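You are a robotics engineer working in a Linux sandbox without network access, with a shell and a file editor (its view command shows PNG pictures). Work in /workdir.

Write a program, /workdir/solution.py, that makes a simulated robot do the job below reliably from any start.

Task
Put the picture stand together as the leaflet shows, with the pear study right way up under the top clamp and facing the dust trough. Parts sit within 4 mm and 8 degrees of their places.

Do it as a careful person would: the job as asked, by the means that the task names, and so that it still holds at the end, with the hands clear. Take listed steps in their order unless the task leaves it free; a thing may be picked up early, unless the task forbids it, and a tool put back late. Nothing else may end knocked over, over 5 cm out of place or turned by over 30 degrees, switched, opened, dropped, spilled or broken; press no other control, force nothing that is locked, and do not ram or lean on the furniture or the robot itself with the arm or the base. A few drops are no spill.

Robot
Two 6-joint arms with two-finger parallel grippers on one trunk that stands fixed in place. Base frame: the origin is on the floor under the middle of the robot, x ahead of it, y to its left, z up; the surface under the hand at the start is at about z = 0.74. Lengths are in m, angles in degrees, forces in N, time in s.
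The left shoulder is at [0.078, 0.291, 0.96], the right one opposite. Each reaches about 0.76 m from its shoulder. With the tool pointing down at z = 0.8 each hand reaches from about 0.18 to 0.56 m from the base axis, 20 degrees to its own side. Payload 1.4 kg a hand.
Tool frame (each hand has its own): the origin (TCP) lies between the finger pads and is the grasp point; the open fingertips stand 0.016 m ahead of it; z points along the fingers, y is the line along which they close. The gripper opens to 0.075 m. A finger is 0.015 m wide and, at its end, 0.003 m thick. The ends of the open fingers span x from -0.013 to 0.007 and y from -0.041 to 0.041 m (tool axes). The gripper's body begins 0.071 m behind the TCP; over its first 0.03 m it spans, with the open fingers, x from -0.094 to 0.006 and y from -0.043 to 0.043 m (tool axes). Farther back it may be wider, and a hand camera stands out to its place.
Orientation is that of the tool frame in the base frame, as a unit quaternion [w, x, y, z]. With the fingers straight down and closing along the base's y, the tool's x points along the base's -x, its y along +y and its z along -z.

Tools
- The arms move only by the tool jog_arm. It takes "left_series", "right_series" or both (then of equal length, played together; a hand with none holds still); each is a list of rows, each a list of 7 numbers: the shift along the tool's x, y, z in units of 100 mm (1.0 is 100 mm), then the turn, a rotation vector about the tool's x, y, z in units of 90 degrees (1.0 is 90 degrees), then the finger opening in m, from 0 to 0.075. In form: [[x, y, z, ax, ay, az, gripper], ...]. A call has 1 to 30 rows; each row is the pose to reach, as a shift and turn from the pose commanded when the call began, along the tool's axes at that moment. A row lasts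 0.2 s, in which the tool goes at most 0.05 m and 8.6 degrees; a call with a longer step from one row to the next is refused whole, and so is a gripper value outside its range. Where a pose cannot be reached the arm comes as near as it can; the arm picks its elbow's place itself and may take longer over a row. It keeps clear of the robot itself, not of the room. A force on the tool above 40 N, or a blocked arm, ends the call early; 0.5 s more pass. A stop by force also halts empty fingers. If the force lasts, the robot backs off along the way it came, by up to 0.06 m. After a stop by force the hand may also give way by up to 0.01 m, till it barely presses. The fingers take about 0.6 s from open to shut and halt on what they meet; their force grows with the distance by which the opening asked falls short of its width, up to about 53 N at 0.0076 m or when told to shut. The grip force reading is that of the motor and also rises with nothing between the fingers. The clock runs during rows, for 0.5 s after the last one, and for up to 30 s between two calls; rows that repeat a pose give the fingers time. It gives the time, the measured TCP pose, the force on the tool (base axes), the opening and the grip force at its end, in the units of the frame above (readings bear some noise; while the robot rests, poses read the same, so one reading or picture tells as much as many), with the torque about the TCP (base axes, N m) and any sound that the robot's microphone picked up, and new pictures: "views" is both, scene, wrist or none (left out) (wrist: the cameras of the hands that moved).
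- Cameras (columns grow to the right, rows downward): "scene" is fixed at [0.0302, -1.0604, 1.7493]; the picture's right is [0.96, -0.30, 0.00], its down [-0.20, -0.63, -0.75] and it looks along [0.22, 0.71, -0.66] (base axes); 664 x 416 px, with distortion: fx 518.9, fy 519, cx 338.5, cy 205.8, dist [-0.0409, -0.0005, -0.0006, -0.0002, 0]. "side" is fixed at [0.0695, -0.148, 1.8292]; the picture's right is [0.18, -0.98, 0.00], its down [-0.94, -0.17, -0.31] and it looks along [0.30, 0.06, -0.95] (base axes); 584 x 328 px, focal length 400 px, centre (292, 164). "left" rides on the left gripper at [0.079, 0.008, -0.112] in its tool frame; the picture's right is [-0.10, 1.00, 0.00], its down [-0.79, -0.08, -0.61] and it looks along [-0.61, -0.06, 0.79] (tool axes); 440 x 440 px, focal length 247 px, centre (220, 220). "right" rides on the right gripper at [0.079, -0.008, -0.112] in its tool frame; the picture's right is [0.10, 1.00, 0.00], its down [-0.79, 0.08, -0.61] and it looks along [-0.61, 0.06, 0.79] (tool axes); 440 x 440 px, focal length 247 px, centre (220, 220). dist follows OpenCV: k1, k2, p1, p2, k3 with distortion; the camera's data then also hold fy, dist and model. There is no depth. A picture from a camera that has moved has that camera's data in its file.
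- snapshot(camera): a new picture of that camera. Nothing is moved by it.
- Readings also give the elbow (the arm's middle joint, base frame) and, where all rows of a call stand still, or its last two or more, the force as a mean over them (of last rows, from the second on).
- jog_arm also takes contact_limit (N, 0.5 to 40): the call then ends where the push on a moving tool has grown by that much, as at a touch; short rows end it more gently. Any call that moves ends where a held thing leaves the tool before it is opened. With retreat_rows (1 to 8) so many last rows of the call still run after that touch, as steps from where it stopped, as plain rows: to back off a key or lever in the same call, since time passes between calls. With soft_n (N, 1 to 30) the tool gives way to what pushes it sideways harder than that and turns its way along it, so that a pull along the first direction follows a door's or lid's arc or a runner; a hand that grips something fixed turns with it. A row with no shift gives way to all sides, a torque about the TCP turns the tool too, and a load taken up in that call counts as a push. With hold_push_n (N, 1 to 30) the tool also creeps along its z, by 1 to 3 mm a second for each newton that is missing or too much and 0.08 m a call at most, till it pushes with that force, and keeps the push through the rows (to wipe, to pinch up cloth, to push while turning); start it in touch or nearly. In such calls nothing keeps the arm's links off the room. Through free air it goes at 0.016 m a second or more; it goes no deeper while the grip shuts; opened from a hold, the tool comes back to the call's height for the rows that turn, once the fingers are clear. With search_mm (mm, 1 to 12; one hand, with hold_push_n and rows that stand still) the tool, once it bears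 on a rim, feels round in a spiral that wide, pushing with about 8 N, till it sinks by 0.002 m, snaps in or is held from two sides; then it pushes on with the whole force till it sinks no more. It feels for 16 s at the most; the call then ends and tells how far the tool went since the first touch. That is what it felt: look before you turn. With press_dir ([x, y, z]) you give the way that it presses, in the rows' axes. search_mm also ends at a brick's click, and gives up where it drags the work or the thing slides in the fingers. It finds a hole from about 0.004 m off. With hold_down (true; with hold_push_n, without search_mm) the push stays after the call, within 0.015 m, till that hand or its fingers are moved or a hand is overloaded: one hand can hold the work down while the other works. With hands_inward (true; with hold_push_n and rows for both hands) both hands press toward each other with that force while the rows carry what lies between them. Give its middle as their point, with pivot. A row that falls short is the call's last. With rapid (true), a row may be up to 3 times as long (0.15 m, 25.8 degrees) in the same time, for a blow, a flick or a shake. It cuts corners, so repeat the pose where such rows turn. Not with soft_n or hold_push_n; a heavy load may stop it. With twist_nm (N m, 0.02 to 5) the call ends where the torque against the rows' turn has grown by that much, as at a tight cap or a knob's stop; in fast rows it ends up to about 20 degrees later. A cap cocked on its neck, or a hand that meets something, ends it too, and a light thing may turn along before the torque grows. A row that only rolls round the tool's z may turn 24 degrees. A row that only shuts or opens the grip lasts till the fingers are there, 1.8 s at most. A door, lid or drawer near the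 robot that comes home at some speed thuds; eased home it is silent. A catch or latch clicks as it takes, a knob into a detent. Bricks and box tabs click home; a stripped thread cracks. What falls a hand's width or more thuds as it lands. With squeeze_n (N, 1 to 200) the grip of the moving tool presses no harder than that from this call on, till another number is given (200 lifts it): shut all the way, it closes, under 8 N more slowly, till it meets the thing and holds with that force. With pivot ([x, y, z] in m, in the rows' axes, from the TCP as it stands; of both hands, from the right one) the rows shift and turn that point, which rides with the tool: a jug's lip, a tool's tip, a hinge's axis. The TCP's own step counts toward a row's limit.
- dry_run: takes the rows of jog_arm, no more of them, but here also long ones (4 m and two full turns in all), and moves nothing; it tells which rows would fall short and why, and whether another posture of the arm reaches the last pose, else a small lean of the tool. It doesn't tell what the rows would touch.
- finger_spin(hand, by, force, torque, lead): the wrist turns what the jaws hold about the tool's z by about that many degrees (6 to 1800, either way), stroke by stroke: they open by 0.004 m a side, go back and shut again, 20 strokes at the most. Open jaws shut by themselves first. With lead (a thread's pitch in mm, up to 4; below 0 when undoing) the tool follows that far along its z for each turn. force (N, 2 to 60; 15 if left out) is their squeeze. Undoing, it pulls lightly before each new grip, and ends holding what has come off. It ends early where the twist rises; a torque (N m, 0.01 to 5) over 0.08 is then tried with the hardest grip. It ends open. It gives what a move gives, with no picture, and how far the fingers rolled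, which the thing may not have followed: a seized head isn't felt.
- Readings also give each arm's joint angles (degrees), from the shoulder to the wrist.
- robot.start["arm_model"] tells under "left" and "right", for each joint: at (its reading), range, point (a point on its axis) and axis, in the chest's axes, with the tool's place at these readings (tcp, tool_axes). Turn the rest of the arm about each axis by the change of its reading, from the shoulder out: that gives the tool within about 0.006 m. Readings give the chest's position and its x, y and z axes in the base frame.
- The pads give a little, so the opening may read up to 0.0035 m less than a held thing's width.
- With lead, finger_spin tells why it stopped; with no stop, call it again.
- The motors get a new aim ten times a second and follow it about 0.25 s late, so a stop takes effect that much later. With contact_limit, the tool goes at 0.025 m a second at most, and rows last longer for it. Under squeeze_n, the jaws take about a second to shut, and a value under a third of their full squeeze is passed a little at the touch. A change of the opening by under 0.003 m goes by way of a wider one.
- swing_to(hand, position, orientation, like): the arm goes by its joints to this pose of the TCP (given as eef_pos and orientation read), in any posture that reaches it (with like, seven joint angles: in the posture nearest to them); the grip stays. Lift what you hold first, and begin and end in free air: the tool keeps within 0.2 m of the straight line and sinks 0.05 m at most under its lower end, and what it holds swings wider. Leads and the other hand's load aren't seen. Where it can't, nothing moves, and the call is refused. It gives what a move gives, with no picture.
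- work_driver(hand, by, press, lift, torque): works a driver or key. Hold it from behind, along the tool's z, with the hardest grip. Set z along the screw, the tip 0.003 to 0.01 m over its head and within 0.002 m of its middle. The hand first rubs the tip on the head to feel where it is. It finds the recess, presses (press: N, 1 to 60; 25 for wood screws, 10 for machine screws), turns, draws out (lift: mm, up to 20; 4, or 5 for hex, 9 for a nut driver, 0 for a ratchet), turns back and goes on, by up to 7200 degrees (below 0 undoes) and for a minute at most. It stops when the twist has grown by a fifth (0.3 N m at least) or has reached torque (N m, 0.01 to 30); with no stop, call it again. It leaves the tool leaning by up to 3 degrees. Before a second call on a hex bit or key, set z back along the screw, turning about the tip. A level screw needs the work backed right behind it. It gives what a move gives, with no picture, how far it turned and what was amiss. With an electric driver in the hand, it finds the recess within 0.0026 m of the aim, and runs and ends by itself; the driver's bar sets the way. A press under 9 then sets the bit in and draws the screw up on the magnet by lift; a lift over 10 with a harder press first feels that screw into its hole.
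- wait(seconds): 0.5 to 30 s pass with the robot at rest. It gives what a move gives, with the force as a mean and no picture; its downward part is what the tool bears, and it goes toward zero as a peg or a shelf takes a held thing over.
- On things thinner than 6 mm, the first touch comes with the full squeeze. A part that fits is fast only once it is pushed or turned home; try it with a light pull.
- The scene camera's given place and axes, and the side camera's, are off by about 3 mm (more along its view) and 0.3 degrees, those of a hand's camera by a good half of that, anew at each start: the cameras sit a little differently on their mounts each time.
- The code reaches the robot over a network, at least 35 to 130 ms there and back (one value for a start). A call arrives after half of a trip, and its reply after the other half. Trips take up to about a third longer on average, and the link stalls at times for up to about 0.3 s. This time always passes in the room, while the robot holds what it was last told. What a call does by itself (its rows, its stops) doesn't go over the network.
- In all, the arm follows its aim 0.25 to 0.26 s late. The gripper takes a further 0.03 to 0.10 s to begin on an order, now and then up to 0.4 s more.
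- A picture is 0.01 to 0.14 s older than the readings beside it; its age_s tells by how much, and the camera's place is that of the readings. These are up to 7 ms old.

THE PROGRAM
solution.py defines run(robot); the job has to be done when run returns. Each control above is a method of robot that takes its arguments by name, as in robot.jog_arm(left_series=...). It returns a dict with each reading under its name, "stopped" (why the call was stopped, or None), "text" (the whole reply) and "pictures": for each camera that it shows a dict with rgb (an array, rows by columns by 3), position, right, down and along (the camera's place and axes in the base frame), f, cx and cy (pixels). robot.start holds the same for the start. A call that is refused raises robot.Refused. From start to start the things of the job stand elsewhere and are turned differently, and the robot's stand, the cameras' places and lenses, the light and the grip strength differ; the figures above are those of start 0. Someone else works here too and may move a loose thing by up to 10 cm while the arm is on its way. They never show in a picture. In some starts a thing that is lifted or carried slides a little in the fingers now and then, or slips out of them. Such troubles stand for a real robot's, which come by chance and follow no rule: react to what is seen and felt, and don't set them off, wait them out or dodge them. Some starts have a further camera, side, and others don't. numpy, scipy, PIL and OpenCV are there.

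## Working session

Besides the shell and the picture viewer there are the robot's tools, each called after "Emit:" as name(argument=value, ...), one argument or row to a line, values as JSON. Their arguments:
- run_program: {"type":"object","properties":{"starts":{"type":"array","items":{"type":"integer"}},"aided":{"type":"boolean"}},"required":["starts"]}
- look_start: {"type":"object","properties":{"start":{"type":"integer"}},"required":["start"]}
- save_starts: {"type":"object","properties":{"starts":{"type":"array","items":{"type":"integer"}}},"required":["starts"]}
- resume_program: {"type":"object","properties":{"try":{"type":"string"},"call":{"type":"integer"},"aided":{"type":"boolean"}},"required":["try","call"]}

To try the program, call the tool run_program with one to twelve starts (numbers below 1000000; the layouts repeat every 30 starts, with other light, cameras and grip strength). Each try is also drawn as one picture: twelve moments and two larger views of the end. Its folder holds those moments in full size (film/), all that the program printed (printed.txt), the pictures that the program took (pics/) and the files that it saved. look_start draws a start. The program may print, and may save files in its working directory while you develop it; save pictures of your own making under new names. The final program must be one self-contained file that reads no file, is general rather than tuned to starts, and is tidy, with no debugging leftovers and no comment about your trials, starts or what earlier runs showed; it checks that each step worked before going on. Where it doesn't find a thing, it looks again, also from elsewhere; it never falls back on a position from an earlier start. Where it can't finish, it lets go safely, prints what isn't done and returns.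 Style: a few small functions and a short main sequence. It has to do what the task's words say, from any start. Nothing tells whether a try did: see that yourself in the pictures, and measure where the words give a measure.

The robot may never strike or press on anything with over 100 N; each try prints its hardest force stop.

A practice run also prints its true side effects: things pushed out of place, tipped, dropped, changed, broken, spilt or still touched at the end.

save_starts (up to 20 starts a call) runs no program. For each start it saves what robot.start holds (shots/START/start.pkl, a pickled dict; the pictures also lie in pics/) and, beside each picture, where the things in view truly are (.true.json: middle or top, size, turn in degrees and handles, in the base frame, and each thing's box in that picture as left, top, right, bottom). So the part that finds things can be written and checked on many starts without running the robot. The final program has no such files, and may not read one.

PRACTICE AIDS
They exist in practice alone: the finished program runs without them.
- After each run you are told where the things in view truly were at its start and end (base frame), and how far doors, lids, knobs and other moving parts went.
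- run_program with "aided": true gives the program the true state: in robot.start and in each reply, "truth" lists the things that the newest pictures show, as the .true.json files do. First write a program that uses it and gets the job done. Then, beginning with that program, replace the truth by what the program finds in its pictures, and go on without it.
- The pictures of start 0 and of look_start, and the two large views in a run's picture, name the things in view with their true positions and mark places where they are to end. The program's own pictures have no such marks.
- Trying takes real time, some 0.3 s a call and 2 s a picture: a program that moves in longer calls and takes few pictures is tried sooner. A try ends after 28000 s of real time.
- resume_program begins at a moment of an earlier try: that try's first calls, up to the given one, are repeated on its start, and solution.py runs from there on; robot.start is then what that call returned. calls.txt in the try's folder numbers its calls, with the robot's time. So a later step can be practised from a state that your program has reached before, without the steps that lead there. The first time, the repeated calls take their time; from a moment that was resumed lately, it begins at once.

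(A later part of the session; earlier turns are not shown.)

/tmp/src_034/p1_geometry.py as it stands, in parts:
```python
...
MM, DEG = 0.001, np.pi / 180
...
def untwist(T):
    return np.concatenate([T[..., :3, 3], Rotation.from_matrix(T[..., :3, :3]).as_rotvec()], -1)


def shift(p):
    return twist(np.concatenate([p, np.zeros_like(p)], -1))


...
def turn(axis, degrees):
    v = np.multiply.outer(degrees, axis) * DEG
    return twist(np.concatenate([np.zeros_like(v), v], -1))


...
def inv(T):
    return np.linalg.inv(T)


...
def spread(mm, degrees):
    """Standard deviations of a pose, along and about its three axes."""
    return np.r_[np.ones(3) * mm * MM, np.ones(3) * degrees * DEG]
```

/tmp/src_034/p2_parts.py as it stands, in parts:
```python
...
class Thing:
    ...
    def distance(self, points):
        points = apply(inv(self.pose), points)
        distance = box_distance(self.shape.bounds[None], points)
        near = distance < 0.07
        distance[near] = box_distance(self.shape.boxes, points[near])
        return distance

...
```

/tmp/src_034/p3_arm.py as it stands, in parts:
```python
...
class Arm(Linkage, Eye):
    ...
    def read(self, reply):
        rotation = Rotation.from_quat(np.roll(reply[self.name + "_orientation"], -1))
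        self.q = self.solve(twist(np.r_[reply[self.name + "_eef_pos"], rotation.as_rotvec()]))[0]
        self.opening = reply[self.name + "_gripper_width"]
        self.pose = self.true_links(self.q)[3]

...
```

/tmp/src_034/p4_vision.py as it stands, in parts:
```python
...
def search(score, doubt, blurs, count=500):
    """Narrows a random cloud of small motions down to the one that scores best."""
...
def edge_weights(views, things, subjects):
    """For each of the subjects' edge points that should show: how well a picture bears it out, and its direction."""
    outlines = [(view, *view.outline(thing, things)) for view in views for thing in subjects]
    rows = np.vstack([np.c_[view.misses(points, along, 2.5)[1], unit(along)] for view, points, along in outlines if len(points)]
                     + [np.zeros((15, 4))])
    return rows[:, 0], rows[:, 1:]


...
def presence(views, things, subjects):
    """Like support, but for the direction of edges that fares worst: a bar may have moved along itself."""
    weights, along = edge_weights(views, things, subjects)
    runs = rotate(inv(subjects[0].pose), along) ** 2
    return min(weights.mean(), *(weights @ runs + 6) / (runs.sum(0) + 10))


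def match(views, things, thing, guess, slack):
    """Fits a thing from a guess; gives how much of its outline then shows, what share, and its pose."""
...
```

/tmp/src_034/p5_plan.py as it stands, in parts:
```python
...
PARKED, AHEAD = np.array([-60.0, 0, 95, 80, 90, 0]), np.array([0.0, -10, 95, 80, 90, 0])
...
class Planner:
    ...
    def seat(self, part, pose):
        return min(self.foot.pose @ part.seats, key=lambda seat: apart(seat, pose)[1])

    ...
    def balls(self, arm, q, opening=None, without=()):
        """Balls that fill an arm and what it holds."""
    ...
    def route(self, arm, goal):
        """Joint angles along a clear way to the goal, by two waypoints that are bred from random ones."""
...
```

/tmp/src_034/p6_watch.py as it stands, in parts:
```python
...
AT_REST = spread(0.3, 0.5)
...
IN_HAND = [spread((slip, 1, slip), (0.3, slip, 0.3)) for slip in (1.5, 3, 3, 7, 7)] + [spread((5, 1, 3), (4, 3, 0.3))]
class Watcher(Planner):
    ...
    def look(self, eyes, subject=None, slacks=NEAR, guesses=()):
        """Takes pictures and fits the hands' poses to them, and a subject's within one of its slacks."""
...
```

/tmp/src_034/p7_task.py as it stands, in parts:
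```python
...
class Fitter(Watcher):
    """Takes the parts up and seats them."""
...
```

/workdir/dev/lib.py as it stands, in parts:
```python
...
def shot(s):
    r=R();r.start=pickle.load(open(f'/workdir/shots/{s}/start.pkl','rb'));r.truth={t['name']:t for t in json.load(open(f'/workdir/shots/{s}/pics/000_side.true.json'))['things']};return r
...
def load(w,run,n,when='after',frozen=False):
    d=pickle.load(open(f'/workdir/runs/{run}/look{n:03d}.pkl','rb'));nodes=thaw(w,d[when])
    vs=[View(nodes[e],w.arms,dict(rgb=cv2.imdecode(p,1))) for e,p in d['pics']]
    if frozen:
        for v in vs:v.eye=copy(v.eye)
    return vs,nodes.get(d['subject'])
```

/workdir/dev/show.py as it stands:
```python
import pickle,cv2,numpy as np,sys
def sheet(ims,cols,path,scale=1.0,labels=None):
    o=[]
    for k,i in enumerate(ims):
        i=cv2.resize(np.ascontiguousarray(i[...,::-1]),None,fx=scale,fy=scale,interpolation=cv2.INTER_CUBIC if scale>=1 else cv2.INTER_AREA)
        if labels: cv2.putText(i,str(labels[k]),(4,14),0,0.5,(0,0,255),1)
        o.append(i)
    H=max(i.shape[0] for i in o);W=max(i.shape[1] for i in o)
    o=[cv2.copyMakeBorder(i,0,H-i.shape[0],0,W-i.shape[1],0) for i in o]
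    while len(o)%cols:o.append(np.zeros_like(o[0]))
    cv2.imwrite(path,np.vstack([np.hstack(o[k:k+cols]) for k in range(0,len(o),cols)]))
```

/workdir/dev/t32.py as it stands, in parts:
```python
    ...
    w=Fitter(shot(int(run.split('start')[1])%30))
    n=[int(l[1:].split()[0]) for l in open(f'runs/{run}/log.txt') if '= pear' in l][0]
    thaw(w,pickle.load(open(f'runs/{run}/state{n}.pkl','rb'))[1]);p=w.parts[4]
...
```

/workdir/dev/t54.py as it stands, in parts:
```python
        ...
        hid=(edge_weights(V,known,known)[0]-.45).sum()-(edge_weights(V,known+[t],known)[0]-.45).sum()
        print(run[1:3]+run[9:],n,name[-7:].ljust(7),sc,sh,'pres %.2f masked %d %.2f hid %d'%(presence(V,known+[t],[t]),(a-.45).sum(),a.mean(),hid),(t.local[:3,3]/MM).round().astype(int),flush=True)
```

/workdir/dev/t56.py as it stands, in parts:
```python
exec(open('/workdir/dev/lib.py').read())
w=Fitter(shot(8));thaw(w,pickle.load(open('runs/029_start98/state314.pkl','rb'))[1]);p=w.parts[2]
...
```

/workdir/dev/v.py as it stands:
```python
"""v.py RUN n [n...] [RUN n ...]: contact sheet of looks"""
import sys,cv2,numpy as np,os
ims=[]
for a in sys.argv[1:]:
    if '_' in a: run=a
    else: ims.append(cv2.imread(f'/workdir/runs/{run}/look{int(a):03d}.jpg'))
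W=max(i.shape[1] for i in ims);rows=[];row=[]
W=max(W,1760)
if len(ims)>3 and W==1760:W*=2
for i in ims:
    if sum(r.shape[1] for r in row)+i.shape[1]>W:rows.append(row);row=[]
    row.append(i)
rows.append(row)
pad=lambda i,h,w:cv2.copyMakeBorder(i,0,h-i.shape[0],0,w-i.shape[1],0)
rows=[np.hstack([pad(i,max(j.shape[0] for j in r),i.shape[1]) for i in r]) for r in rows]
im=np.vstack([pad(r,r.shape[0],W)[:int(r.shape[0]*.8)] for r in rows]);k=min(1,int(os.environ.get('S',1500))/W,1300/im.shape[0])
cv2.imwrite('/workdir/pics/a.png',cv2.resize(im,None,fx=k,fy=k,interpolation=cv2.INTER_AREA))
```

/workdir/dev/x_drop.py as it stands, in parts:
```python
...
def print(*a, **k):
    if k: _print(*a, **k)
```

```bash
cd /workdir && cat > dev/t60.py <<'E'
"""study lean in the looks after it was seated"""
exec(open('dev/lib.py').read())
import re
def log(*a):pass
for run in sys.argv[1:]:
    L=open(f'runs/{run}/log.txt').read();i=L.index('========= top clamp')
    ns=[int(n) for n in re.findall(r"look (\d+) \['left', '(?:right|scene)'\]",L[i-600:])][:16]
    w=Fitter(shot(int(run.split('start')[1])%30));s=run[9:]+':'
    for n in ns:
        vs,_=load(w,run,n);st=w.parts[4];seat=w.seat(st,st.pose);h=shift(-0.061*Z)
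        fits=[match(vs,w.things,st,seat@h@turn(Y,a)@inv(h),AT_REST) for a in range(-10,6,1)]
        sc,sh,p=max(fits,key=first)
        s+=f" {n}:{untwist(inv(seat)@p)[4]/DEG:.1f}({int(sc)}/{int(fits[10][0])})"
    print(s,flush=True)
E
./py dev/t60.py 035_start10{6,5,8,0,1,2,3}
```

```text
106: 37:0.0(94/94) 38:-3.8(25/7) 39:-3.1(30/8) 40:-3.3(59/29) 41:-3.1(56/29) 42:-2.9(22/11) 43:-4.9(23/11) 44:-3.4(26/5) 45:-3.9(25/6) 46:-4.7(30/2) 47:-6.9(25/1) 48:-6.8(62/-3) 49:-7.9(58/4) 50:-7.9(56/7) 51:-8.2(56/9) 52:-10.4(71/-4)
105: 60:0.3(95/95) 61:0.0(53/53) 62:-0.0(52/52) 63:-4.0(-6/-6) 65:-2.9(11/10) 67:-0.0(42/42) 68:0.1(41/41) 69:0.1(45/45) 70:-0.7(14/12) 71:-0.1(31/31) 72:0.1(18/18)
108: 36:0.3(99/99) 37:-10.0(-6/-6) 44:1.1(13/11) 45:0.1(17/17) 46:0.2(95/95) 47:0.1(73/73) 48:-0.6(29/29) 49:-0.0(41/41) 50:-7.7(18/13)
100: 43:-0.0(104/104) 44:-10.0(-6/-6) 45:-10.0(-6/-6) 46:-0.3(41/40) 47:-0.4(47/44) 48:0.1(38/38) 49:-5.2(19/0) 50:0.0(25/25)
101: 55:-0.6(29/28) 56:-0.0(89/89) 57:0.0(7/7) 58:0.1(10/10) 59:0.1(48/48) 61:-0.1(42/42) 62:-0.1(43/43) 63:0.0(42/42) 64:-0.1(46/46) 65:0.1(43/43) 66:0.0(11/11) 67:-4.6(5/3)
102: 40:0.1(39/39) 41:0.6(108/104) 42:1.1(27/25) 43:0.3(32/32) 44:-0.1(33/33) 45:0.1(26/26) 46:0.1(8/8) 47:-0.1(16/16) 48:-0.3(30/30)
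103: 74:0.2(75/75) 75:0.5(39/33) 76:0.7(34/27) 77:0.2(88/88) 78:0.2(97/97) 79:-0.5(50/47) 80:0.1(43/43) 81:-4.1(17/16)
```

```bash
cd /workdir && cat > dev/t61.py <<'E'
exec(open('dev/lib.py').read())
import re
def log(*a):print(*a)
for run,n in (('035_start106',37),('035_start105',60),('035_start108',36),('035_start100',43),('035_start103',74)):
    w=Fitter(shot(int(run.split('start')[1])%30));vs,_=load(w,run,n);st=w.parts[4]
    for a in w.arms:
        path=w.route(a,PARKED);c,r=w.balls(a,np.vstack([a.q,path]))
        print(run,a.name,((st.distance(c)-r).min(-1)*1000).round()[:12], (inv(st.pose)@a.pose)[:3,3]*1000,(inv(st.pose)@a.pose)[:3,2])
E
./py dev/t61.py; sed -n 450,475p runs/035_start106/calls.txt | cut -c1-150; ls runs/035_start106/film
```

```text
035_start106 left [ 84.  86.  93. 109. 134. 170. 218. 274. 335. 395. 437. 440.] [-15.14 194.95  77.64] [-0.13 -0.87 -0.48]
035_start106 right [ 10.  12.  20.  33.  51.  71.  91. 111. 131. 156. 189. 228.] [  1.19 -14.72  87.23] [-0.    0.26 -0.97]
035_start105 left [ 52.  51.  49.  45.  41.  37.  36.  41.  50.  67.  91. 121.] [-74.28  88.51  78.94] [ 0.5  -0.77 -0.41]
035_start105 right [  9.  10.  15.  25.  39.  53.  68.  83. 103. 128. 136. 161.] [ -1.85 -11.95  87.45] [-0.    0.26 -0.97]
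035_start108 left [116. 110.  94.  72.  57.  74.  72.  83. 116. 151. 179. 208.] [-127.36   55.82  111.38] [ 0.75 -0.38 -0.54]
035_start108 right [ 18.  21.  31.  47.  67.  87. 103. 112. 112. 119. 155. 206.] [  0.44 -14.75  98.02] [-0.    0.26 -0.97]
035_start100 left [ 74.  74.  74.  79.  94. 123. 172. 240. 322. 410. 482. 542.] [ 17.05 182.8   81.98] [-0.1  -0.76 -0.64]
035_start100 right [  9.   9.  10.  15.  25.  40.  56.  74.  92. 111. 131. 152.] [-1.72 13.96 87.71] [-0.01 -0.25 -0.97]
035_start103 left [123. 126. 133. 144. 160. 180. 206. 238. 275. 306. 333. 365.] [-62.47 123.91 187.68] [ 0.19 -0.47 -0.86]
035_start103 right [ 12.  12.  14.  18.  28.  41.  56.  71.  85.  98. 109. 117.] [-1.54 -3.27 92.01] [-0.01  0.49 -0.87]
450 601.1 s jog_arm
451 602.1 s wait
452 602.2 s snapshot
453 602.2 s snapshot
454 604.0 s dry_run
455 609.3 s jog_arm
456 609.7 s dry_run
457 616.3 s jog_arm
458 616.3 s dry_run
459 619.5 s jog_arm
460 619.5 s dry_run
461 620.5 s jog_arm
462 620.7 s dry_run
463 627.3 s jog_arm
464 627.3 s dry_run
465 628.7 s jog_arm
466 629.0 s dry_run
467 635.5 s jog_arm
468 635.6 s dry_run
469 637.1 s jog_arm
470 638.2 s wait
471 638.2 s snapshot
472 638.3 s snapshot
473 638.9 s dry_run
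474 640.1 s jog_arm
475 640.1 s dry_run
00_0s.png
01_55s.png
02_129s.png
03_219s.png
04_354s.png
05_568s.png
06_884s.png
07_1001s.png
08_1135s.png
09_1317s.png
10_1459s.png
11_1654s.png
```

```bash
cd /workdir && tail -14 runs/035_start108/log.txt | cut -c1-150; echo; grep -n "TROUBLE" runs/035_start103/log.txt; grep -E "after look|touch|swept|righted|seen|in hand|approach|placing|TROUBLE|handover" runs/035_start103/log.txt | awk '{n=substr($1,2)+0; if(n>=250&&n<=620)print}' | cut -c1-120 | head -80
```

```text
[597 798s] orient right [0.66 0.66 0.66 0.66] [ 1.0  2.0  1.0 -0.4  0.2 -0.0]
[597 798s] match [(36, 0.57)]
[597 798s] look 49 ['left', 'right'] ('top clamp', [0.56, 0.58])
[597 798s] seated 1 0.79 [-0.1 -0.5 -0.2 -0.0  4.6 -0.1] foot [20.4  0.2 -1.7 -0.3  0.5  0.0]
[610 826s] orient left [0.76] [-1.1 -0.3 -0.0  0.1  0.1  0.0]
[610 826s] orient scene [0.90] [ 0.7 -0.5  0.1 -0.0 -0.0  0.1]
[610 826s] look 50 ['left', 'scene'] None
[610 826s] presence right upright 0.53
[610 826s] presence left upright 0.56
[610 826s] presence ledge 0.67
[610 826s] presence dust trough 0.62
[610 826s] presence pear study 0.57
[610 826s] presence top clamp 0.35
[614 837s] end rss 427 cpu 99.0356 real 1296.9105

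239:[380 460s] TROUBLE the ledge does not go in
351:[534 613s] TROUBLE the ledge does not go in
[255 343s] placing cost 3.6717
[264 363s] in hand [ 0.3 -0.0 -0.5 -0.0  0.3  0.1] 0.0494
[275 370s] in hand [-2.4  0.8  5.4 -2.4  1.4 -0.3] 0.0494
[275 370s] after look [ 6.4 -3.9  8.1 -1.3 -4.2 11.1] lean [1.3 0.3 0.0]
[285 376s] touch [-1.0 -1.3  3.0 -0.4 -1.3  1.7]
[287 382s] swept [ 1.8 -0.1 -0.4  2.0 -0.1 -0.1]
[289 385s] righted [ 2.4  1.4 -1.8  1.6  1.4 -0.7]
[292 386s] in hand [ 0.1 -0.1 -0.0 -0.2  0.3  0.0] 0.0494
[292 386s] seen [-6.1  6.5  2.9 -1.2  6.4  1.0] [-0.6  0.5 -1.7]
[305 394s] in hand [-2.2  1.0  5.1 -2.2  1.1 -0.3] 0.0494
[305 394s] after look [ 6.6 -4.4  9.3 -0.0 -4.6 11.3] lean [ 1.0 -0.1 -0.0]
[311 398s] touch [-2.6 -1.4  0.9 -2.1 -1.4  0.2]
[313 404s] swept [ 2.6 -0.5 -0.6  2.5 -0.5 -0.2]
[315 408s] righted [ 2.2  1.7 -1.7  1.3  1.7 -1.1]
[318 409s] in hand [-2.8  1.6  6.0 -2.9  1.4 -0.3] 0.0494
[318 409s] seen [ 3.9  0.7 -1.8  1.7  0.7 -0.4] [ 0.5 -0.8  0.8]
[331 416s] in hand [-2.7  1.7  6.1 -2.9  1.7 -0.4] 0.0494
[331 416s] after look [-0.6  0.0  7.1 -1.1  0.0  9.2] lean [ 1.1 -0.2 -0.0]
[341 422s] touch [-2.8 -0.4  2.3 -2.6 -0.4  1.6]
[343 428s] swept [ 3.1  2.4 -1.1  2.4  2.4  0.0]
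[345 432s] righted [ 1.3  4.5 -2.7  0.1  4.5 -0.5]
[348 433s] in hand [-2.8  1.4  5.8 -3.0  1.4 -0.3] 0.0494
[348 433s] seen [-1.1  4.2 -1.4 -1.7  4.2 -0.0] [ 0.5 -0.2  0.2]
[361 440s] in hand [-3.0  1.9  6.8 -3.4  2.0 -0.4] 0.0494
[361 440s] after look [ 2.5  0.0  7.2 -0.2  0.0  9.9] lean [ 1.2 -0.4 -0.0]
[371 447s] touch [-1.4 -0.7  2.9 -1.3 -0.7  1.7]
[373 453s] swept [ 4.2  0.2  0.2  3.5  0.2 -0.2]
[375 456s] righted [ 2.3  3.3 -1.5  1.1  3.3 -0.7]
[378 458s] in hand [-2.4  0.9  5.4 -2.9  1.5 -0.4] 0.0494
[378 458s] seen [-1.8  3.7  0.9 -1.0  3.7  0.4] [-0.2 -0.5 -0.3]
[380 460s] TROUBLE the ledge does not go in
[391 468s] in hand [-2.1 -0.3  5.2 -2.2  1.8 -0.4] 0.0494
[407 491s] placing cost 4.1132
[418 516s] in hand [-1.6  0.3  4.5 -3.2  2.3 -0.3] 0.0494
[429 522s] in hand [-1.4  0.2  3.9 -2.7  2.3 -0.3] 0.0494
[429 522s] after look [-4.3  3.4  6.0 -3.7  3.4  7.8] lean [ 0.0 -0.5 -0.0]
[439 528s] touch [-3.3  0.1 -0.8 -3.3  0.1 -0.4]
[441 534s] swept [ 2.8  1.3 -0.8  2.3  1.3 -0.0]
[443 538s] righted [ 2.4  1.9 -1.9  2.0  1.9 -0.6]
[446 539s] in hand [-2.0  0.6  5.0 -2.9  2.3 -0.3] 0.0494
[446 539s] seen [ 0.5 -1.5 -0.1  0.6 -1.5  0.1] [ 0.0 -0.5 -0.0]
[459 547s] in hand [-1.2  0.3  3.1 -2.3  1.9 -0.1] 0.0494
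[459 547s] after look [-2.6  2.7 17.5 -0.8  2.7 16.7] lean [ 0.9  0.2 -0.0]
[469 553s] touch [-2.0 -0.1  4.2 -1.8 -0.1  2.5]
[471 559s] swept [3.3 2.5 0.0 3.0 2.5 0.7]
[473 562s] righted [ 2.7  4.7 -1.3  1.3  4.7 -0.3]
[476 563s] in hand [-1.8  0.5  4.2 -2.3  1.9 -0.1] 0.0494
[476 563s] seen [ 0.9  2.4 -0.5  0.0  2.4 -0.1] [ 0.1 -0.0  0.3]
[489 571s] in hand [-1.4  0.4  3.4 -2.6  2.1 -0.1] 0.0494
[489 571s] after look [2.9 2.2 6.7 1.1 2.1 8.3] lean [0.5 0.1 0.0]
[499 577s] touch [-2.2 -1.0  3.0 -1.9 -1.1  1.8]
[501 583s] swept [ 4.3  1.5 -0.9  3.2  1.5  0.1]
[503 586s] righted [ 0.4  4.2 -2.7 -0.5  4.2 -0.8]
[506 588s] in hand [-2.0  1.1  4.5 -2.1  1.9 -0.1] 0.0494
[506 588s] seen [-2.2  1.7 -1.2 -1.2  1.7 -0.4] [ 0.3  0.4 -0.3]
[515 593s] in hand [-2.0  1.0  5.1 -2.7  2.6 -0.2] 0.0494
[515 593s] after look [ 0.2  1.0  7.0 -2.0  1.0  9.0] lean [ 0.5  0.2 -0.0]
[525 600s] touch [-2.6 -2.0 -0.4 -2.1 -2.0 -1.2]
[527 606s] swept [ 4.3  0.0 -9.5  4.1  0.0 -8.7]
[529 609s] righted [  2.0   0.3 -10.2   2.3   0.2 -12.7]
[532 610s] in hand [-0.6  1.7  2.5 -0.7  0.2 -0.1] 0.0494
[532 610s] seen [ -5.3   1.2  -1.8   1.2   0.8 -12.0] [-3.5 -0.1 -2.2]
[534 613s] TROUBLE the ledge does not go in
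[550 625s] in hand [-0.5  0.2  2.0 -0.8  0.5 -0.3] 0.0494
[564 645s] placing cost 3.8284
[573 663s] in hand [ 0.4  0.2 -0.7 -0.2 -0.3 -0.1] 0.0494
[584 669s] in hand [ 0.4  0.4 -0.2 -0.2 -0.4  0.0] 0.0494
[584 669s] after look [-0.1  1.1  5.5 -1.6  1.1  6.5] lean [0.4 0.4 0.0]
[594 675s] touch [-3.1 -1.3  0.3 -2.8 -1.3 -0.5]
[596 681s] swept [  2.8   6.1 -21.9  -0.0   6.0 -15.4]
[598 685s] righted [  1.4   5.3 -43.6  -1.5   5.2 -37.8]
[601 686s] in hand [ 0.0  0.7  0.4 -0.1 -0.2  0.1] 0.0494
[601 686s] seen [ -0.9   3.3 -43.7  -2.5   3.1 -36.9] [2.3 0.8 0.6]
```

```bash
cd /workdir && W=150 X=zzz dev/l 035_start103 264 292 | grep -E "orient|match|look [0-9]|presence"; S=1760 ./py dev/v.py 035_start103 $(grep -E "^\[(264|275|292) .*look [0-9]" runs/035_start103/log.txt | awk '{print $4}')
```

```text
[264 363s] orient left [0.71] [-0.1 -3.4  1.7  0.1  0.3 -0.1]
[264 363s] orient right [0.76] [-2.1  1.5 -0.0 -0.1 -0.4  0.5]
[264 363s] match [(76, 0.7), (76, 0.7), (77, 0.7), (67, 0.66), (67, 0.66), (72, 0.68)]
[264 363s] look 23 ['left', 'right'] ('ledge', [0.48, 0.69])
[264 363s] presence ledge 0.7
[264 363s] presence foot 0.74
[275 370s] orient left [0.75] [ 1.5 -0.2  0.6  0.1  0.2 -0.1]
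[275 370s] orient right [0.77] [-0.1  0.2  0.1 -0.0  0.1 -0.0]
[275 370s] match [(71, 0.68), (67, 0.66), (67, 0.66), (69, 0.67), (67, 0.66), (79, 0.7)]
[275 370s] look 24 ['left', 'right'] ('ledge', [0.44, 0.7])
[275 370s] presence ledge 0.59
[275 370s] presence foot 0.75
[292 386s] orient left [0.73] [-1.5 -3.1  0.4 -0.2  0.2  0.2]
[292 386s] orient right [0.76] [-0.4  0.1  0.2  0.0 -0.0 -0.0]
[292 386s] match [(59, 0.64), (77, 0.7), (54, 0.62), (77, 0.71), (47, 0.6), (78, 0.7)]
[292 386s] look 25 ['left', 'right'] ('ledge', [0.52, 0.7])
[292 386s] presence ledge 0.68
```

View /workdir/pics/a.png

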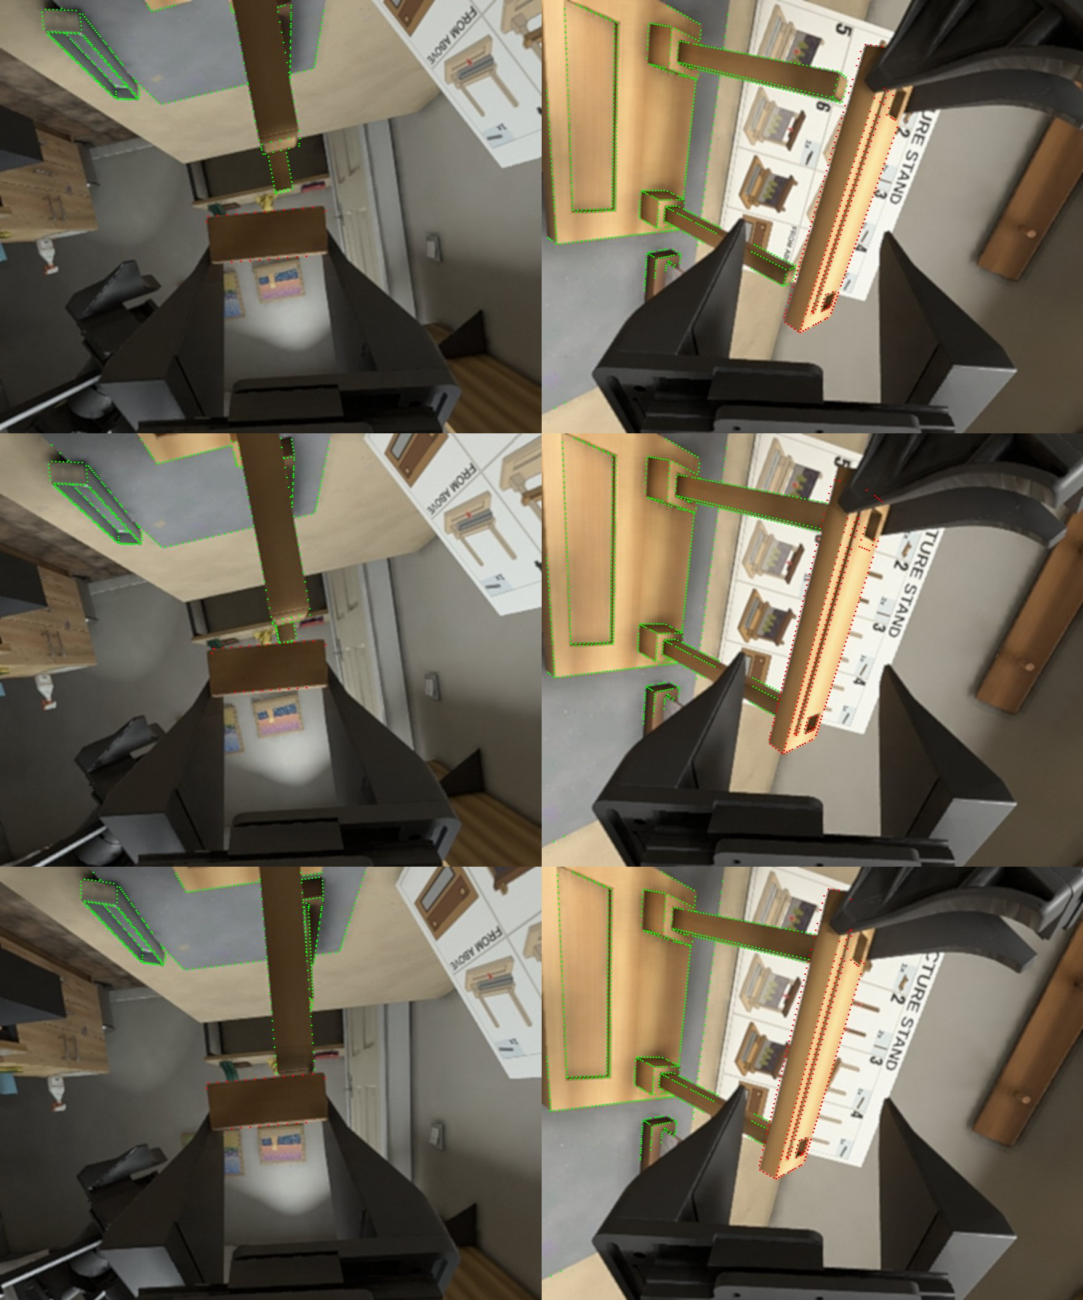

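```bash
cd /workdir && cat > dev/t62.py <<'E'
import re,glob,numpy as np,collections
stat=collections.defaultdict(list);big=[]
for f in sorted(glob.glob('runs/0[23][2495]_*/log.txt')):
    if f[5:8] not in('022','024','029','035'):continue
    part=None;h=None;ap=''
    for l in open(f):
        if '=====' in l:part=re.search(r'= (.*) state',l)[1].split()[-1]
        elif 'approach' in l or 'plan_hand' in l:ap=re.search(r'pad.*?\] z.*?\]',l)[0]
        elif 'in hand' in l:h=np.array(re.findall(r'-?\d+\.\d+',l.split('hand')[1]),float)
        elif 'after look' in l:hb=h
        elif ' seen ' in l and 'TROUBLE' not in l:
            v=np.array(re.findall(r'-?\d+\.\d+',l.split('seen')[1].split(']')[0]),float).reshape(-1,3)
            d={'upright':36,'ledge':184,'trough':6,'study':8,'clamp':42}[part];s=-v[:,2]
            ok=s.mean()>min(.45*d,5) and s.min()>.4*s.mean()
            stat[part].append(ok)
            if abs(hb[3])>.9 or abs(h[3])>.9 or not ok:big.append(f"{f[6:8]}_{f[14:-8]} {l.split()[0][1:]} {part} {hb[3]} {h[3]} {'ok' if ok else 'NO'} {v[:,2]} {ap}")
print({k:(sum(v),len(v)) for k,v in stat.items()});print('\n'.join(big))
E
./py dev/t62.py
```

```text
Traceback (most recent call last):
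  File "/workdir/dev/t62.py", line 8, in <module>
    elif 'approach' in l or 'plan_hand' in l:ap=re.search(r'pad.*?\] z.*?\]',l)[0]
                                                ~~~~~~~~~~~~~~~~~~~~~~~~~~~~~~~^^^
TypeError: 'NoneType' object is not subscriptable
```

```bash
cd /workdir && sed -i "s/ap=re.search(r'pad.\*?\\\\\] z.\*?\\\\\]',l)\[0\]/ap=(re.search(r'pad.*?\\\\] z.*?\\\\]',l) or [ap])[0]/" dev/t62.py && ./py dev/t62.py
```

```text
{'upright': (np.int64(74), 76), 'ledge': (np.int64(36), 47), 'trough': (np.int64(36), 44), 'study': (np.int64(35), 63), 'clamp': (np.int64(33), 35)}
22_37 372 trough 0.1 0.3 NO [-0.1  0.5] pad[0, 95, 7] z[0.0, -0.87, -0.5]
22_37 558 study 0.1 0.1 NO [-1.9 -2.2] pad[0, 0, 35] z[-0.0, 0.5, -0.87]
22_40 469 study 0.1 0.1 NO [-2.9  1.5] pad[0, 95, 7] z[0.0, -0.87, -0.5]
22_40 489 study 0.2 0.1 NO [-1.8  1.2] pad[0, 95, 7] z[0.0, -0.87, -0.5]
22_41 378 trough 0.0 0.1 NO [0.5 1.3] pad[0, 95, 7] z[0.0, -0.87, -0.5]
22_41 492 study -0.2 0.0 NO [-7.3 -0.1] pad[0, 95, 7] z[0.0, -0.87, -0.5]
22_41 520 study -0.1 -0.2 NO [-3.1 -2.3] pad[0, 95, 7] z[0.0, -0.87, -0.5]
24_31 401 trough 0.2 0.1 NO [2.  0.7] pad[18, 0, 8] z[0.0, -0.26, -0.97]
24_35 540 study 0.3 0.4 NO [-2.5 -0.3] pad[0, 0, 43] z[-0.0, 0.26, -0.97]
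24_43 392 trough -0.2 0.1 NO [ 1.4 -0.9] pad[18, 0, 8] z[0.0, -0.26, -0.97]
24_43 578 study 0.3 0.2 NO [-2.8 -0.4] pad[0, 20, 51] z[-0.0, 0.5, -0.87]
24_43 598 study 0.2 0.3 NO [-2.  -0.3] pad[0, 20, 51] z[-0.0, 0.5, -0.87]
24_47 302 ledge -0.2 -0.4 NO [-1.   0.2] pad[0, 95, 7] z[0.0, -0.87, -0.5]
24_47 330 ledge -0.4 -0.4 NO [-1.5 -2.1] pad[0, 95, 7] z[0.0, -0.87, -0.5]
24_47 356 ledge -0.5 -0.3 NO [0.9 0.5] pad[0, 95, 7] z[0.0, -0.87, -0.5]
29_70 497 trough -3.9 -3.4 ok [-5.1 -5.6] pad[18, 0, 8] z[0.0, -0.26, -0.97]
29_70 585 study -0.3 -0.4 NO [ 1.  -0.4] pad[0, 0, 43] z[0.0, -0.26, -0.97]
29_70 615 study -0.1 -0.1 NO [ 2.  -1.3] pad[0, 0, 43] z[0.0, -0.26, -0.97]
29_71 445 trough 0.6 1.6 NO [1.5 1. ] pad[18, 0, 8] z[0.0, -0.26, -0.97]
29_72 181 upright -1.0 -1.1 ok [-20.9] pad[0, 0, 55] z[0.87, 0.0, -0.5]
29_72 480 study -0.1 0.0 NO [-2.9 -3.5] pad[0, 0, 43] z[-0.0, 0.26, -0.97]
29_74 285 ledge -0.2 -2.7 ok [-40.6 -29.8] pad[0, 95, 7] z[0.0, -0.87, -0.5]
29_74 545 study 0.1 0.1 NO [-0.3  0.6] pad[0, 0, 51] z[-0.0, 0.5, -0.87]
29_75 383 trough -2.7 0.3 ok [-6.6 -6.1] pad[18, 0, 8] z[0.0, -0.26, -0.97]
29_76 306 ledge -0.7 -1.2 ok [-39.4 -30.1] pad[0, 95, 7] z[0.0, -0.87, -0.5]
29_76 402 trough 1.0 -1.3 NO [-0.2 -0.5] pad[18, 0, 8] z[0.0, -0.26, -0.97]
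29_81 432 trough 0.4 1.8 NO [1.  1.3] pad[18, 0, 8] z[0.0, -0.26, -0.97]
29_81 462 trough 0.3 1.6 ok [-4.7 -5.3] pad[18, 0, 8] z[0.0, -0.26, -0.97]
29_81 542 study -0.4 -0.2 NO [3.  0.2] pad[0, 0, 43] z[0.0, -0.26, -0.97]
29_98 178 upright -0.1 -0.1 NO [2.] pad[0, 0, 55] z[0.87, 0.0, -0.5]
35_100 175 upright -0.7 -0.6 NO [-4.] pad[0, 0, 55] z[0.87, 0.0, -0.5]
35_101 286 ledge -0.1 -2.6 ok [-48.6 -37.1] pad[0, 95, 7] z[0.0, -0.87, -0.5]
35_101 432 trough -2.0 -2.7 ok [-4.9 -4.6] pad[-18, 0, 8] z[-0.0, 0.26, -0.97]
35_101 516 study -0.0 0.1 NO [-2.1  1.1] pad[0, -45, 43] z[0.0, -0.0, -1.0]
35_101 542 study 0.1 0.2 NO [-1.6  1.2] pad[0, -45, 43] z[0.0, -0.0, -1.0]
35_101 677 clamp 0.1 0.1 NO [-4.4 -3. ] pad[0, 65, 2] z[-0.0, 0.26, -0.97]
35_102 95 upright -1.0 -0.9 ok [-18.5] pad[0, 0, 55] z[0.87, 0.0, -0.5]
35_102 423 study -0.0 0.1 NO [-1.2  1.6] pad[0, 0, 43] z[-0.0, 0.26, -0.97]
35_102 441 study -0.0 0.1 NO [-2.7  1.2] pad[0, 0, 43] z[-0.0, 0.26, -0.97]
35_102 463 study 0.1 0.2 NO [-2.3 -0.5] pad[0, 0, 43] z[-0.0, 0.26, -0.97]
35_103 292 ledge -2.4 -0.2 NO [2.9 1. ] pad[0, 95, 7] z[0.0, -0.87, -0.5]
35_103 318 ledge -2.2 -2.9 NO [-1.8 -0.4] pad[0, 95, 7] z[0.0, -0.87, -0.5]
35_103 348 ledge -2.9 -3.0 NO [-1.4 -0. ] pad[0, 95, 7] z[0.0, -0.87, -0.5]
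35_103 378 ledge -3.4 -2.9 NO [0.9 0.4] pad[0, 95, 7] z[0.0, -0.87, -0.5]
35_103 446 ledge -2.7 -2.9 NO [-0.1  0.1] pad[0, 95, 7] z[0.0, -0.87, -0.5]
35_103 476 ledge -2.3 -2.3 NO [-0.5 -0.1] pad[0, 95, 7] z[0.0, -0.87, -0.5]
35_103 506 ledge -2.6 -2.1 NO [-1.2 -0.4] pad[0, 95, 7] z[0.0, -0.87, -0.5]
35_103 532 ledge -2.7 -0.7 NO [ -1.8 -12. ] pad[0, 95, 7] z[0.0, -0.87, -0.5]
35_103 704 trough 1.3 0.3 ok [-5.3 -3.8] pad[-18, 0, 8] z[-0.0, 0.26, -0.97]
35_103 856 study 0.3 0.3 NO [0.2 0.7] pad[0, 20, 51] z[-0.0, 0.5, -0.87]
35_104 295 ledge -2.1 -2.3 ok [-48.2 -39.8] pad[0, 95, 7] z[0.0, -0.87, -0.5]
35_104 390 trough 0.3 -0.0 NO [-4.6  1.6] pad[-18, 0, 8] z[-0.0, 0.26, -0.97]
35_104 414 trough -2.1 -0.0 ok [-5.3 -4.1] pad[-18, 0, 8] z[-0.0, 0.26, -0.97]
35_104 632 clamp -0.0 0.2 NO [-2.8 -3.1] pad[0, 35, 7] z[-0.0, 0.5, -0.87]
35_105 516 study 0.1 -0.0 NO [-4.5 -0.9] pad[0, 0, 43] z[0.0, -0.26, -0.97]
35_105 538 study -0.0 0.0 NO [-1.2 -1.7] pad[0, 0, 43] z[0.0, -0.26, -0.97]
35_105 562 study -0.0 -0.2 NO [-3.7 -0.3] pad[0, 0, 43] z[0.0, -0.26, -0.97]
35_105 664 study 0.1 0.1 NO [-4.   0.1] pad[0, 0, 43] z[-0.0, 0.26, -0.97]
35_107 300 ledge -0.3 -2.0 ok [-42.5 -31.3] pad[0, 95, 7] z[0.0, -0.87, -0.5]
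35_107 444 trough -2.4 -3.2 ok [-3.8 -3.2] pad[18, 0, 8] z[0.0, -0.26, -0.97]
35_107 536 study 0.2 0.1 NO [0.1 1.2] pad[0, 0, 43] z[-0.0, 0.26, -0.97]
35_107 564 study 0.2 0.3 NO [0.1 0.2] pad[0, 0, 43] z[-0.0, 0.26, -0.97]
35_107 594 study 0.2 0.2 NO [0.1 0.1] pad[0, 0, 43] z[-0.0, 0.26, -0.97]
35_107 624 study 0.3 0.2 NO [-2.3  0.6] pad[0, 0, 43] z[-0.0, 0.26, -0.97]
35_107 688 study 0.2 0.2 NO [0.8 1.1] pad[0, 0, 43] z[-0.0, 0.26, -0.97]
35_107 804 clamp -2.3 -2.3 ok [-16.4 -17.5] pad[0, 0, 2] z[-0.0, 0.5, -0.87]
35_109 300 ledge -2.3 -0.3 ok [-3.7 -8.8] pad[0, 95, 7] z[0.0, -0.87, -0.5]
```

```bash
cd /workdir && cat > dev/t63.py <<'E'
"""feel-in attempts of one part, one line each"""
import re,glob,sys
for f in sorted(sum([glob.glob(f'runs/{p}*/log.txt') for p in sys.argv[2:]],[])):
    s='';part=''
    for l in open(f):
        if '=====' in l:part=l
        if sys.argv[1] not in part or 'TROUBLE' in l:continue
        m=re.search(r'\] (after look|touch|swept|righted|seen|seated \d [\d.]+) \[(.*?)\]',l)
        if m:
            v=[round(float(x)) for x in m[2].split()]
            if m[1]=='after look':s=f'{f[6:8]}_{f[14:-8]} {l.split()[0][1:]}';continue
            if m[1].startswith('seated'):continue
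            s+=f" {m[1][:2]} "+(f"x{v[0]},{v[3]} y{v[1]} z{v[2]},{v[5]}" if len(v)>3 else str(v))
            if m[1]=='seen':print(s)
E
./py dev/t63.py study 029 035
```

```text
29_70 568 to x-3,-4 y0 z1,2 sw x-1,-3 y2 z0,0 ri x-4,-6 y0 z0,0 se x-2,-4 y-4 z1,0
29_70 598 to x-4,-4 y0 z0,0 sw x-1,-2 y0 z-1,-1 ri x-4,-5 y0 z-1,-2 se x-3,-4 y-4 z2,-1
29_70 628 to x-2,-2 y0 z1,1 sw x1,0 y1 z-6,-5 ri x-3,-3 y0 z-10,-10 se x-1,-1 y-3 z-8,-11
29_71 536 to x-1,-2 y2 z0,1 sw x0,-1 y2 z-4,-3 ri x-2,-2 y1 z-9,-9 se x0,0 y1 z-9,-9
29_72 469 to x-3,-2 y0 z2,1 sw x0,0 y6 z-3,0 ri x-2,-2 y0 z-4,-4 se x4,5 y-1 z-3,-4
29_72 493 to x-3,-3 y0 z1,2 sw x0,-1 y1 z-5,-5 ri x-1,-1 y1 z-9,-9 se x3,2 y-6 z-16,-15
29_73 619 to x-4,-4 y1 z1,1 sw x1,0 y1 z-4,-4 ri x-1,-1 y0 z-10,-9 se x0,0 y-2 z-10,-9
29_74 534 to x-2,-2 y1 z0,1 sw x6,5 y2 z0,1 ri x5,4 y1 z0,0 se x5,5 y2 z0,1
29_74 554 to x-3,-3 y1 z1,1 sw x1,1 y-1 z-6,-7 ri x0,0 y1 z-9,-9 se x0,0 y0 z-9,-9
29_76 499 to x-3,-3 y0 z1,1 sw x0,-1 y2 z-4,-3 ri x0,-1 y1 z-9,-9 se x-1,-1 y2 z-8,-8
29_77 578 to x-4,-4 y0 z1,0 sw x-1,-1 y-4 z-1,-5 ri x-1,-1 y2 z-9,-10 se x-1,-1 y3 z-11,-9
29_81 525 to x-3,-3 y0 z2,2 sw x-2,-3 y3 z2,3 ri x-4,-4 y2 z1,2 se x-2,-3 y-2 z3,0
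29_81 555 to x-2,-2 y0 z1,1 sw x0,-1 y3 z-5,-4 ri x-3,-4 y2 z-11,-11 se x0,0 y0 z-11,-11
35_100 474 to x-3,-2 y1 z1,1 sw x1,0 y3 z-1,0 ri x-3,-3 y2 z-6,-6 se x0,-1 y2 z-6,-6
35_101 499 to x-4,-4 y0 z1,1 sw x1,0 y4 z-1,1 ri x-2,-2 y6 z-3,1 se x0,-1 y7 z-2,1
35_101 529 to x-4,-4 y-1 z1,0 sw x0,0 y6 z-2,0 ri x-2,-3 y6 z-2,0 se x0,-2 y7 z-2,1
35_101 549 to x-4,-4 y0 z1,1 sw x2,1 y3 z0,1 ri x-3,-3 y2 z-5,-5 se x-1,-1 y3 z-5,-4
35_102 412 to x-4,-3 y0 z1,1 sw x1,-1 y5 z-2,1 ri x-8,-7 y2 z-2,-1 se x-7,-7 y4 z-1,2
35_102 430 to x-2,-2 y1 z1,1 sw x2,1 y7 z-2,1 ri x-7,-7 y4 z-2,0 se x-6,-6 y5 z-3,1
35_102 448 to x-4,-4 y1 z1,2 sw x1,0 y2 z-1,0 ri x-2,-2 y4 z-5,-3 se x0,-1 y4 z-2,0
35_102 476 to x-4,-4 y0 z1,2 sw x-1,-2 y-3 z-1,-2 ri x-2,-2 y1 z-6,-6 se x0,0 y0 z-5,-5
35_103 841 to x-3,-3 y1 z1,1 sw x-2,-2 y3 z0,1 ri x-2,-2 y2 z0,1 se x-3,-3 y2 z0,1
35_103 869 to x-3,-2 y1 z1,2 sw x5,3 y1 z0,1 ri x0,-1 y1 z-6,-5 se x0,-1 y1 z-6,-6
35_104 485 to x-1,-1 y0 z2,2 sw x1,0 y3 z-4,-3 ri x-1,-1 y2 z-9,-8 se x0,-1 y1 z-9,-8
35_105 499 to x-3,-2 y1 z0,1 sw x0,-1 y6 z-4,-2 ri x-2,-3 y6 z-5,-2 se x0,-1 y6 z-4,-1
35_105 525 to x-2,-2 y0 z2,1 sw x3,2 y1 z-2,-1 ri x0,-1 y0 z-2,-2 se x2,1 y-1 z-1,-2
35_105 551 to x-2,-2 y0 z1,0 sw x1,0 y9 z-3,2 ri x-7,-8 y3 z-3,-2 se x-5,-7 y5 z-4,0
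35_105 573 to x-4,-4 y0 z-3,-2 sw x0,-1 y7 z-6,-2 ri x-1,-3 y6 z-7,-4 se x0,-1 y6 z-6,-3
35_105 653 to x-4,-4 y0 z0,0 sw x0,-2 y7 z-3,0 ri x-1,-1 y5 z-3,-1 se x0,0 y8 z-4,0
35_105 673 to x-2,-2 y1 z0,1 sw x0,-1 y2 z-3,-3 ri x-2,-2 y1 z-10,-10 se x-1,-1 y3 z-11,-9
35_106 429 to x-6,-6 y-1 z0,0 sw x0,-2 y2 z-3,-2 ri x0,-1 y1 z-9,-9 se x-1,0 y3 z-8,-5
35_107 519 to x-1,-2 y0 z1,1 sw x-4,-5 y3 z-1,1 ri x-8,-8 y3 z-1,0 se x-9,-10 y3 z0,1
35_107 549 to x-4,-3 y0 z2,2 sw x-4,-4 y3 z0,0 ri x-3,-3 y2 z-1,0 se x-3,-3 y2 z0,0
35_107 577 to x-5,-5 y-1 z2,2 sw x-5,-5 y2 z0,0 ri x-4,-4 y1 z0,0 se x-4,-5 y1 z0,0
35_107 607 to x-4,-4 y0 z-1,-1 sw x0,-2 y5 z-3,-1 ri x0,-1 y5 z-4,-1 se x0,-1 y4 z-2,1
35_107 673 to x-3,-3 y0 z1,2 sw x2,2 y3 z-1,1 ri x-9,-9 y1 z-1,0 se x-10,-10 y1 z1,1
35_107 701 to x-3,-3 y0 z3,3 sw x0,0 y2 z-4,-3 ri x0,0 y1 z-9,-9 se x-1,-2 y1 z-9,-9
35_108 418 to x-4,-4 y1 z1,2 sw x1,-1 y-3 z0,-3 ri x-1,-2 y2 z-6,-6 se x4,2 y0 z-8,-7
35_109 516 to x-3,-3 y0 z2,2 sw x1,-1 y4 z-3,-1 ri x-3,-4 y3 z-9,-8 se x0,-1 y2 z-9,-8
```

```bash
cd /workdir && cat > dev/t64.py <<'E'
import re,glob,sys,collections
out=collections.defaultdict(list)
for f in sorted(sum([glob.glob(f'runs/{p}*/log.txt') for p in sys.argv[1:]],[])):
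    part='';prev=''
    for l in open(f):
        if '=====' in l:part=re.search(r'= (.*) state',l)[1].split()[-1];prev='free'
        if 'righted' in l:prev='CONTACT'
        if 'before look' in l:prev='free'
        if '] match' in l:m=[a for a,b in eval(l.split('match')[1])]
        if 'in hand' in l:
            h=[float(x) for x in re.findall(r'-?\d+\.\d+',l.split('hand')[1])]
            if abs(h[3])>1.2:out[part,prev].append(f'{f[14:-8]}:{l.split()[0][1:]} {h[3]}/{m[5]-max(m[:5])}')
for k,v in out.items():print(k,'; '.join(v))
E
./py dev/t64.py 029 035
```

```text
('ledge', 'free') 70:385 -2.8/6; 73:225 2.0/8; 75:229 -8.0/1; 75:240 -9.9/51; 76:282 -1.5/11; 103:275 -2.4/8; 103:305 -2.2/10; 103:331 -2.9/10; 103:361 -3.4/6; 103:418 -3.2/36; 103:429 -2.7/19; 103:459 -2.3/25; 103:489 -2.6/20; 103:515 -2.7/14; 104:269 -2.2/10; 104:280 -2.1/14; 109:272 -1.6/19; 109:283 -2.3/11
('trough', 'free') 70:484 -3.9/14; 73:371 -2.3/13; 75:361 -2.5/21; 75:370 -2.7/15; 76:367 -2.8/11; 77:432 -2.3/0; 101:385 -1.4/9; 101:415 -2.0/8; 103:663 -1.8/21; 103:689 1.3/4; 104:361 -2.1/6; 104:372 -2.0/7; 104:397 -2.1/17; 107:407 -2.5/10; 107:420 -2.5/34; 107:431 -2.4/22; 109:408 -2.5/30
('trough', 'CONTACT') 70:497 -3.4/8; 71:445 1.6/2; 76:402 -1.3/11; 81:432 1.8/8; 81:462 1.6/5; 101:432 -2.7/25; 107:444 -3.2/30
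('ledge', 'CONTACT') 74:285 -2.7/8; 101:286 -2.6/12; 103:318 -2.9/29; 103:348 -3.0/20; 103:378 -2.9/22; 103:391 -2.2/18; 103:446 -2.9/32; 103:476 -2.3/11; 103:506 -2.1/10; 104:295 -2.3/13; 107:300 -2.0/10
('upright', 'free') 102:64 -1.4/11
('clamp', 'free') 107:767 -2.3/14; 107:778 -2.3/16; 107:789 -2.3/17
('clamp', 'CONTACT') 107:804 -2.3/13
```

```bash
cd /workdir && cat > dev/t65.py <<'E'
"""replay in-hand looks: t65.py RUN:call ..."""
exec(open('dev/lib.py').read())
import re
M=[]
def log(*a):
    if a[0]=='match':M.append([x for x,_ in a[1]])
exec(os.environ.get('PATCH',''))
for arg in sys.argv[1:]:
    run,call=arg.split(':');run=run.replace('_','_start')
    n=int(re.search(rf'^\[{call} \d+s\] look (\d+)',open(f'runs/{run}/log.txt').read(),re.M)[1])
    w=Fitter(shot(int(run.split('start')[1])%30))
    for rep in range(int(os.environ.get('R',2))):
        vs,sub=load(w,run,n,'before');w.photograph=lambda eyes:vs;h=sub.parent.pose
        vs=w.look(w.arms,sub,IN_HAND)
        print(arg,M[-1],(untwist(sub.local@sub.grasp)/spread(1,1)).round(1),'hand',(untwist(inv(h)@sub.parent.pose)/spread(1,1)).round(1),'pres %.2f'%presence(vs,w.things,[sub]),int((edge_weights(vs,w.things,[sub])[0]-.45).sum()),flush=True)
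E
C="035_103:275 035_103:305 035_104:269 035_109:272 035_107:767 029_76:282"; ./py dev/t65.py $C; echo; R=1 PATCH="IN_HAND=IN_HAND[:5]" ./py dev/t65.py $C
```

```text
035_103:275 [68, 69, 68, 67, 71, 79] [-2.4  0.8  5.4 -2.4  1.4 -0.3] hand [ 1.4 -0.5  0.5  0.   0.3 -0.2] pres 0.57 79
035_103:275 [68, 67, 67, 66, 55, 73] [ 0.4 -0.  -0.6  0.   0.1 -0. ] hand [ 1.3 -0.7  0.4  0.   0.3 -0.1] pres 0.63 71
035_103:305 [67, 67, 66, 68, 66, 71] [ 0.2  0.1 -0.1 -0.1 -0.1 -0.1] hand [ 1.2 -0.4  0.4 -0.   0.3 -0.1] pres 0.65 69
035_103:305 [67, 68, 65, 66, 66, 79] [-2.1  1.   5.1 -2.2  1.1 -0.3] hand [ 1.2 -0.3  0.4  0.   0.3 -0.1] pres 0.60 76
035_104:269 [66, 66, 66, 66, 66, 76] [ 0.   0.8 -1.9 -2.2  1.  -0.4] hand [ 1.   0.4 -0.9 -0.1  0.2 -0.3] pres 0.56 81
035_104:269 [67, 67, 66, 66, 40, 77] [ 0.   0.8 -1.9 -2.2  1.  -0.4] hand [ 1.   0.4 -0.9 -0.1  0.2 -0.3] pres 0.56 81
035_109:272 [35, 26, 26, 26, 10, 54] [-2.1 -0.1  0.1 -1.6  0.8 -0.5] hand [ 1.6  1.9 -0.4 -0.2  0.1 -0.4] pres 0.63 59
035_109:272 [29, 30, 29, 11, 13, 56] [-2.2 -0.1  0.1 -1.6  0.9 -0.5] hand [ 1.6  1.9 -0.4 -0.2  0.1 -0.4] pres 0.63 59
035_107:767 [5, 41, 42, 41, 41, 55] [-9.6 -1.5 -0.7 -2.3 -1.  -0.2] hand [ 3.2  0.7  1.2 -0.   0.6  0. ] pres 0.60 60
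035_107:767 [37, 39, 41, 17, 41, 55] [-9.6 -1.5 -0.7 -2.3 -1.  -0.2] hand [ 3.2  0.7  1.2 -0.   0.6  0. ] pres 0.60 60
029_76:282 [80, 79, 79, 78, 79, 83] [-0.8  0.7 -3.1 -0.4  0.8 -0.1] hand [ 0.2 -0.5 -0.7  0.   0.  -0.3] pres 0.59 82
029_76:282 [80, 79, 79, 79, 78, 82] [-0.9  0.7 -3.1 -0.4  0.7 -0.1] hand [ 0.2 -0.5 -0.7  0.   0.  -0.3] pres 0.59 82

035_103:275 [68, 69, 68, 67, 71] [ 0.1  0.1 -0.1 -0.1  0.2 -0.1] hand [ 1.3 -0.7  0.5  0.   0.3 -0.1] pres 0.55 68
035_103:305 [68, 68, 68, 67, 66] [ 0.2  0.1 -0.1 -0.1 -0.1 -0.1] hand [ 1.2 -0.4  0.4 -0.   0.3 -0.1] pres 0.65 69
035_104:269 [67, 67, 67, 67, 67] [-0.7  0.6 -1.  -0.3  0.2 -0.4] hand [ 0.8  0.3 -0.8 -0.1  0.3 -0.3] pres 0.62 69
035_109:272 [23, 21, 24, 5, 1] [-0.9  0.6 -0.8 -0.2 -0.  -0.4] hand [ 1.6  2.  -0.4 -0.2  0.1 -0.4] pres 0.59 51
035_107:767 [2, 4, 41, 40, 16] [-9.5 -1.6 -0.8 -0.9 -1.  -0.7] hand [ 3.2  0.6  1.2 -0.   0.6  0. ] pres 0.53 43
029_76:282 [80, 78, 79, 79, 78] [-0.9  0.7 -3.1 -0.4  0.8 -0.1] hand [ 0.2 -0.5 -0.7  0.1  0.  -0.3] pres 0.59 82
```

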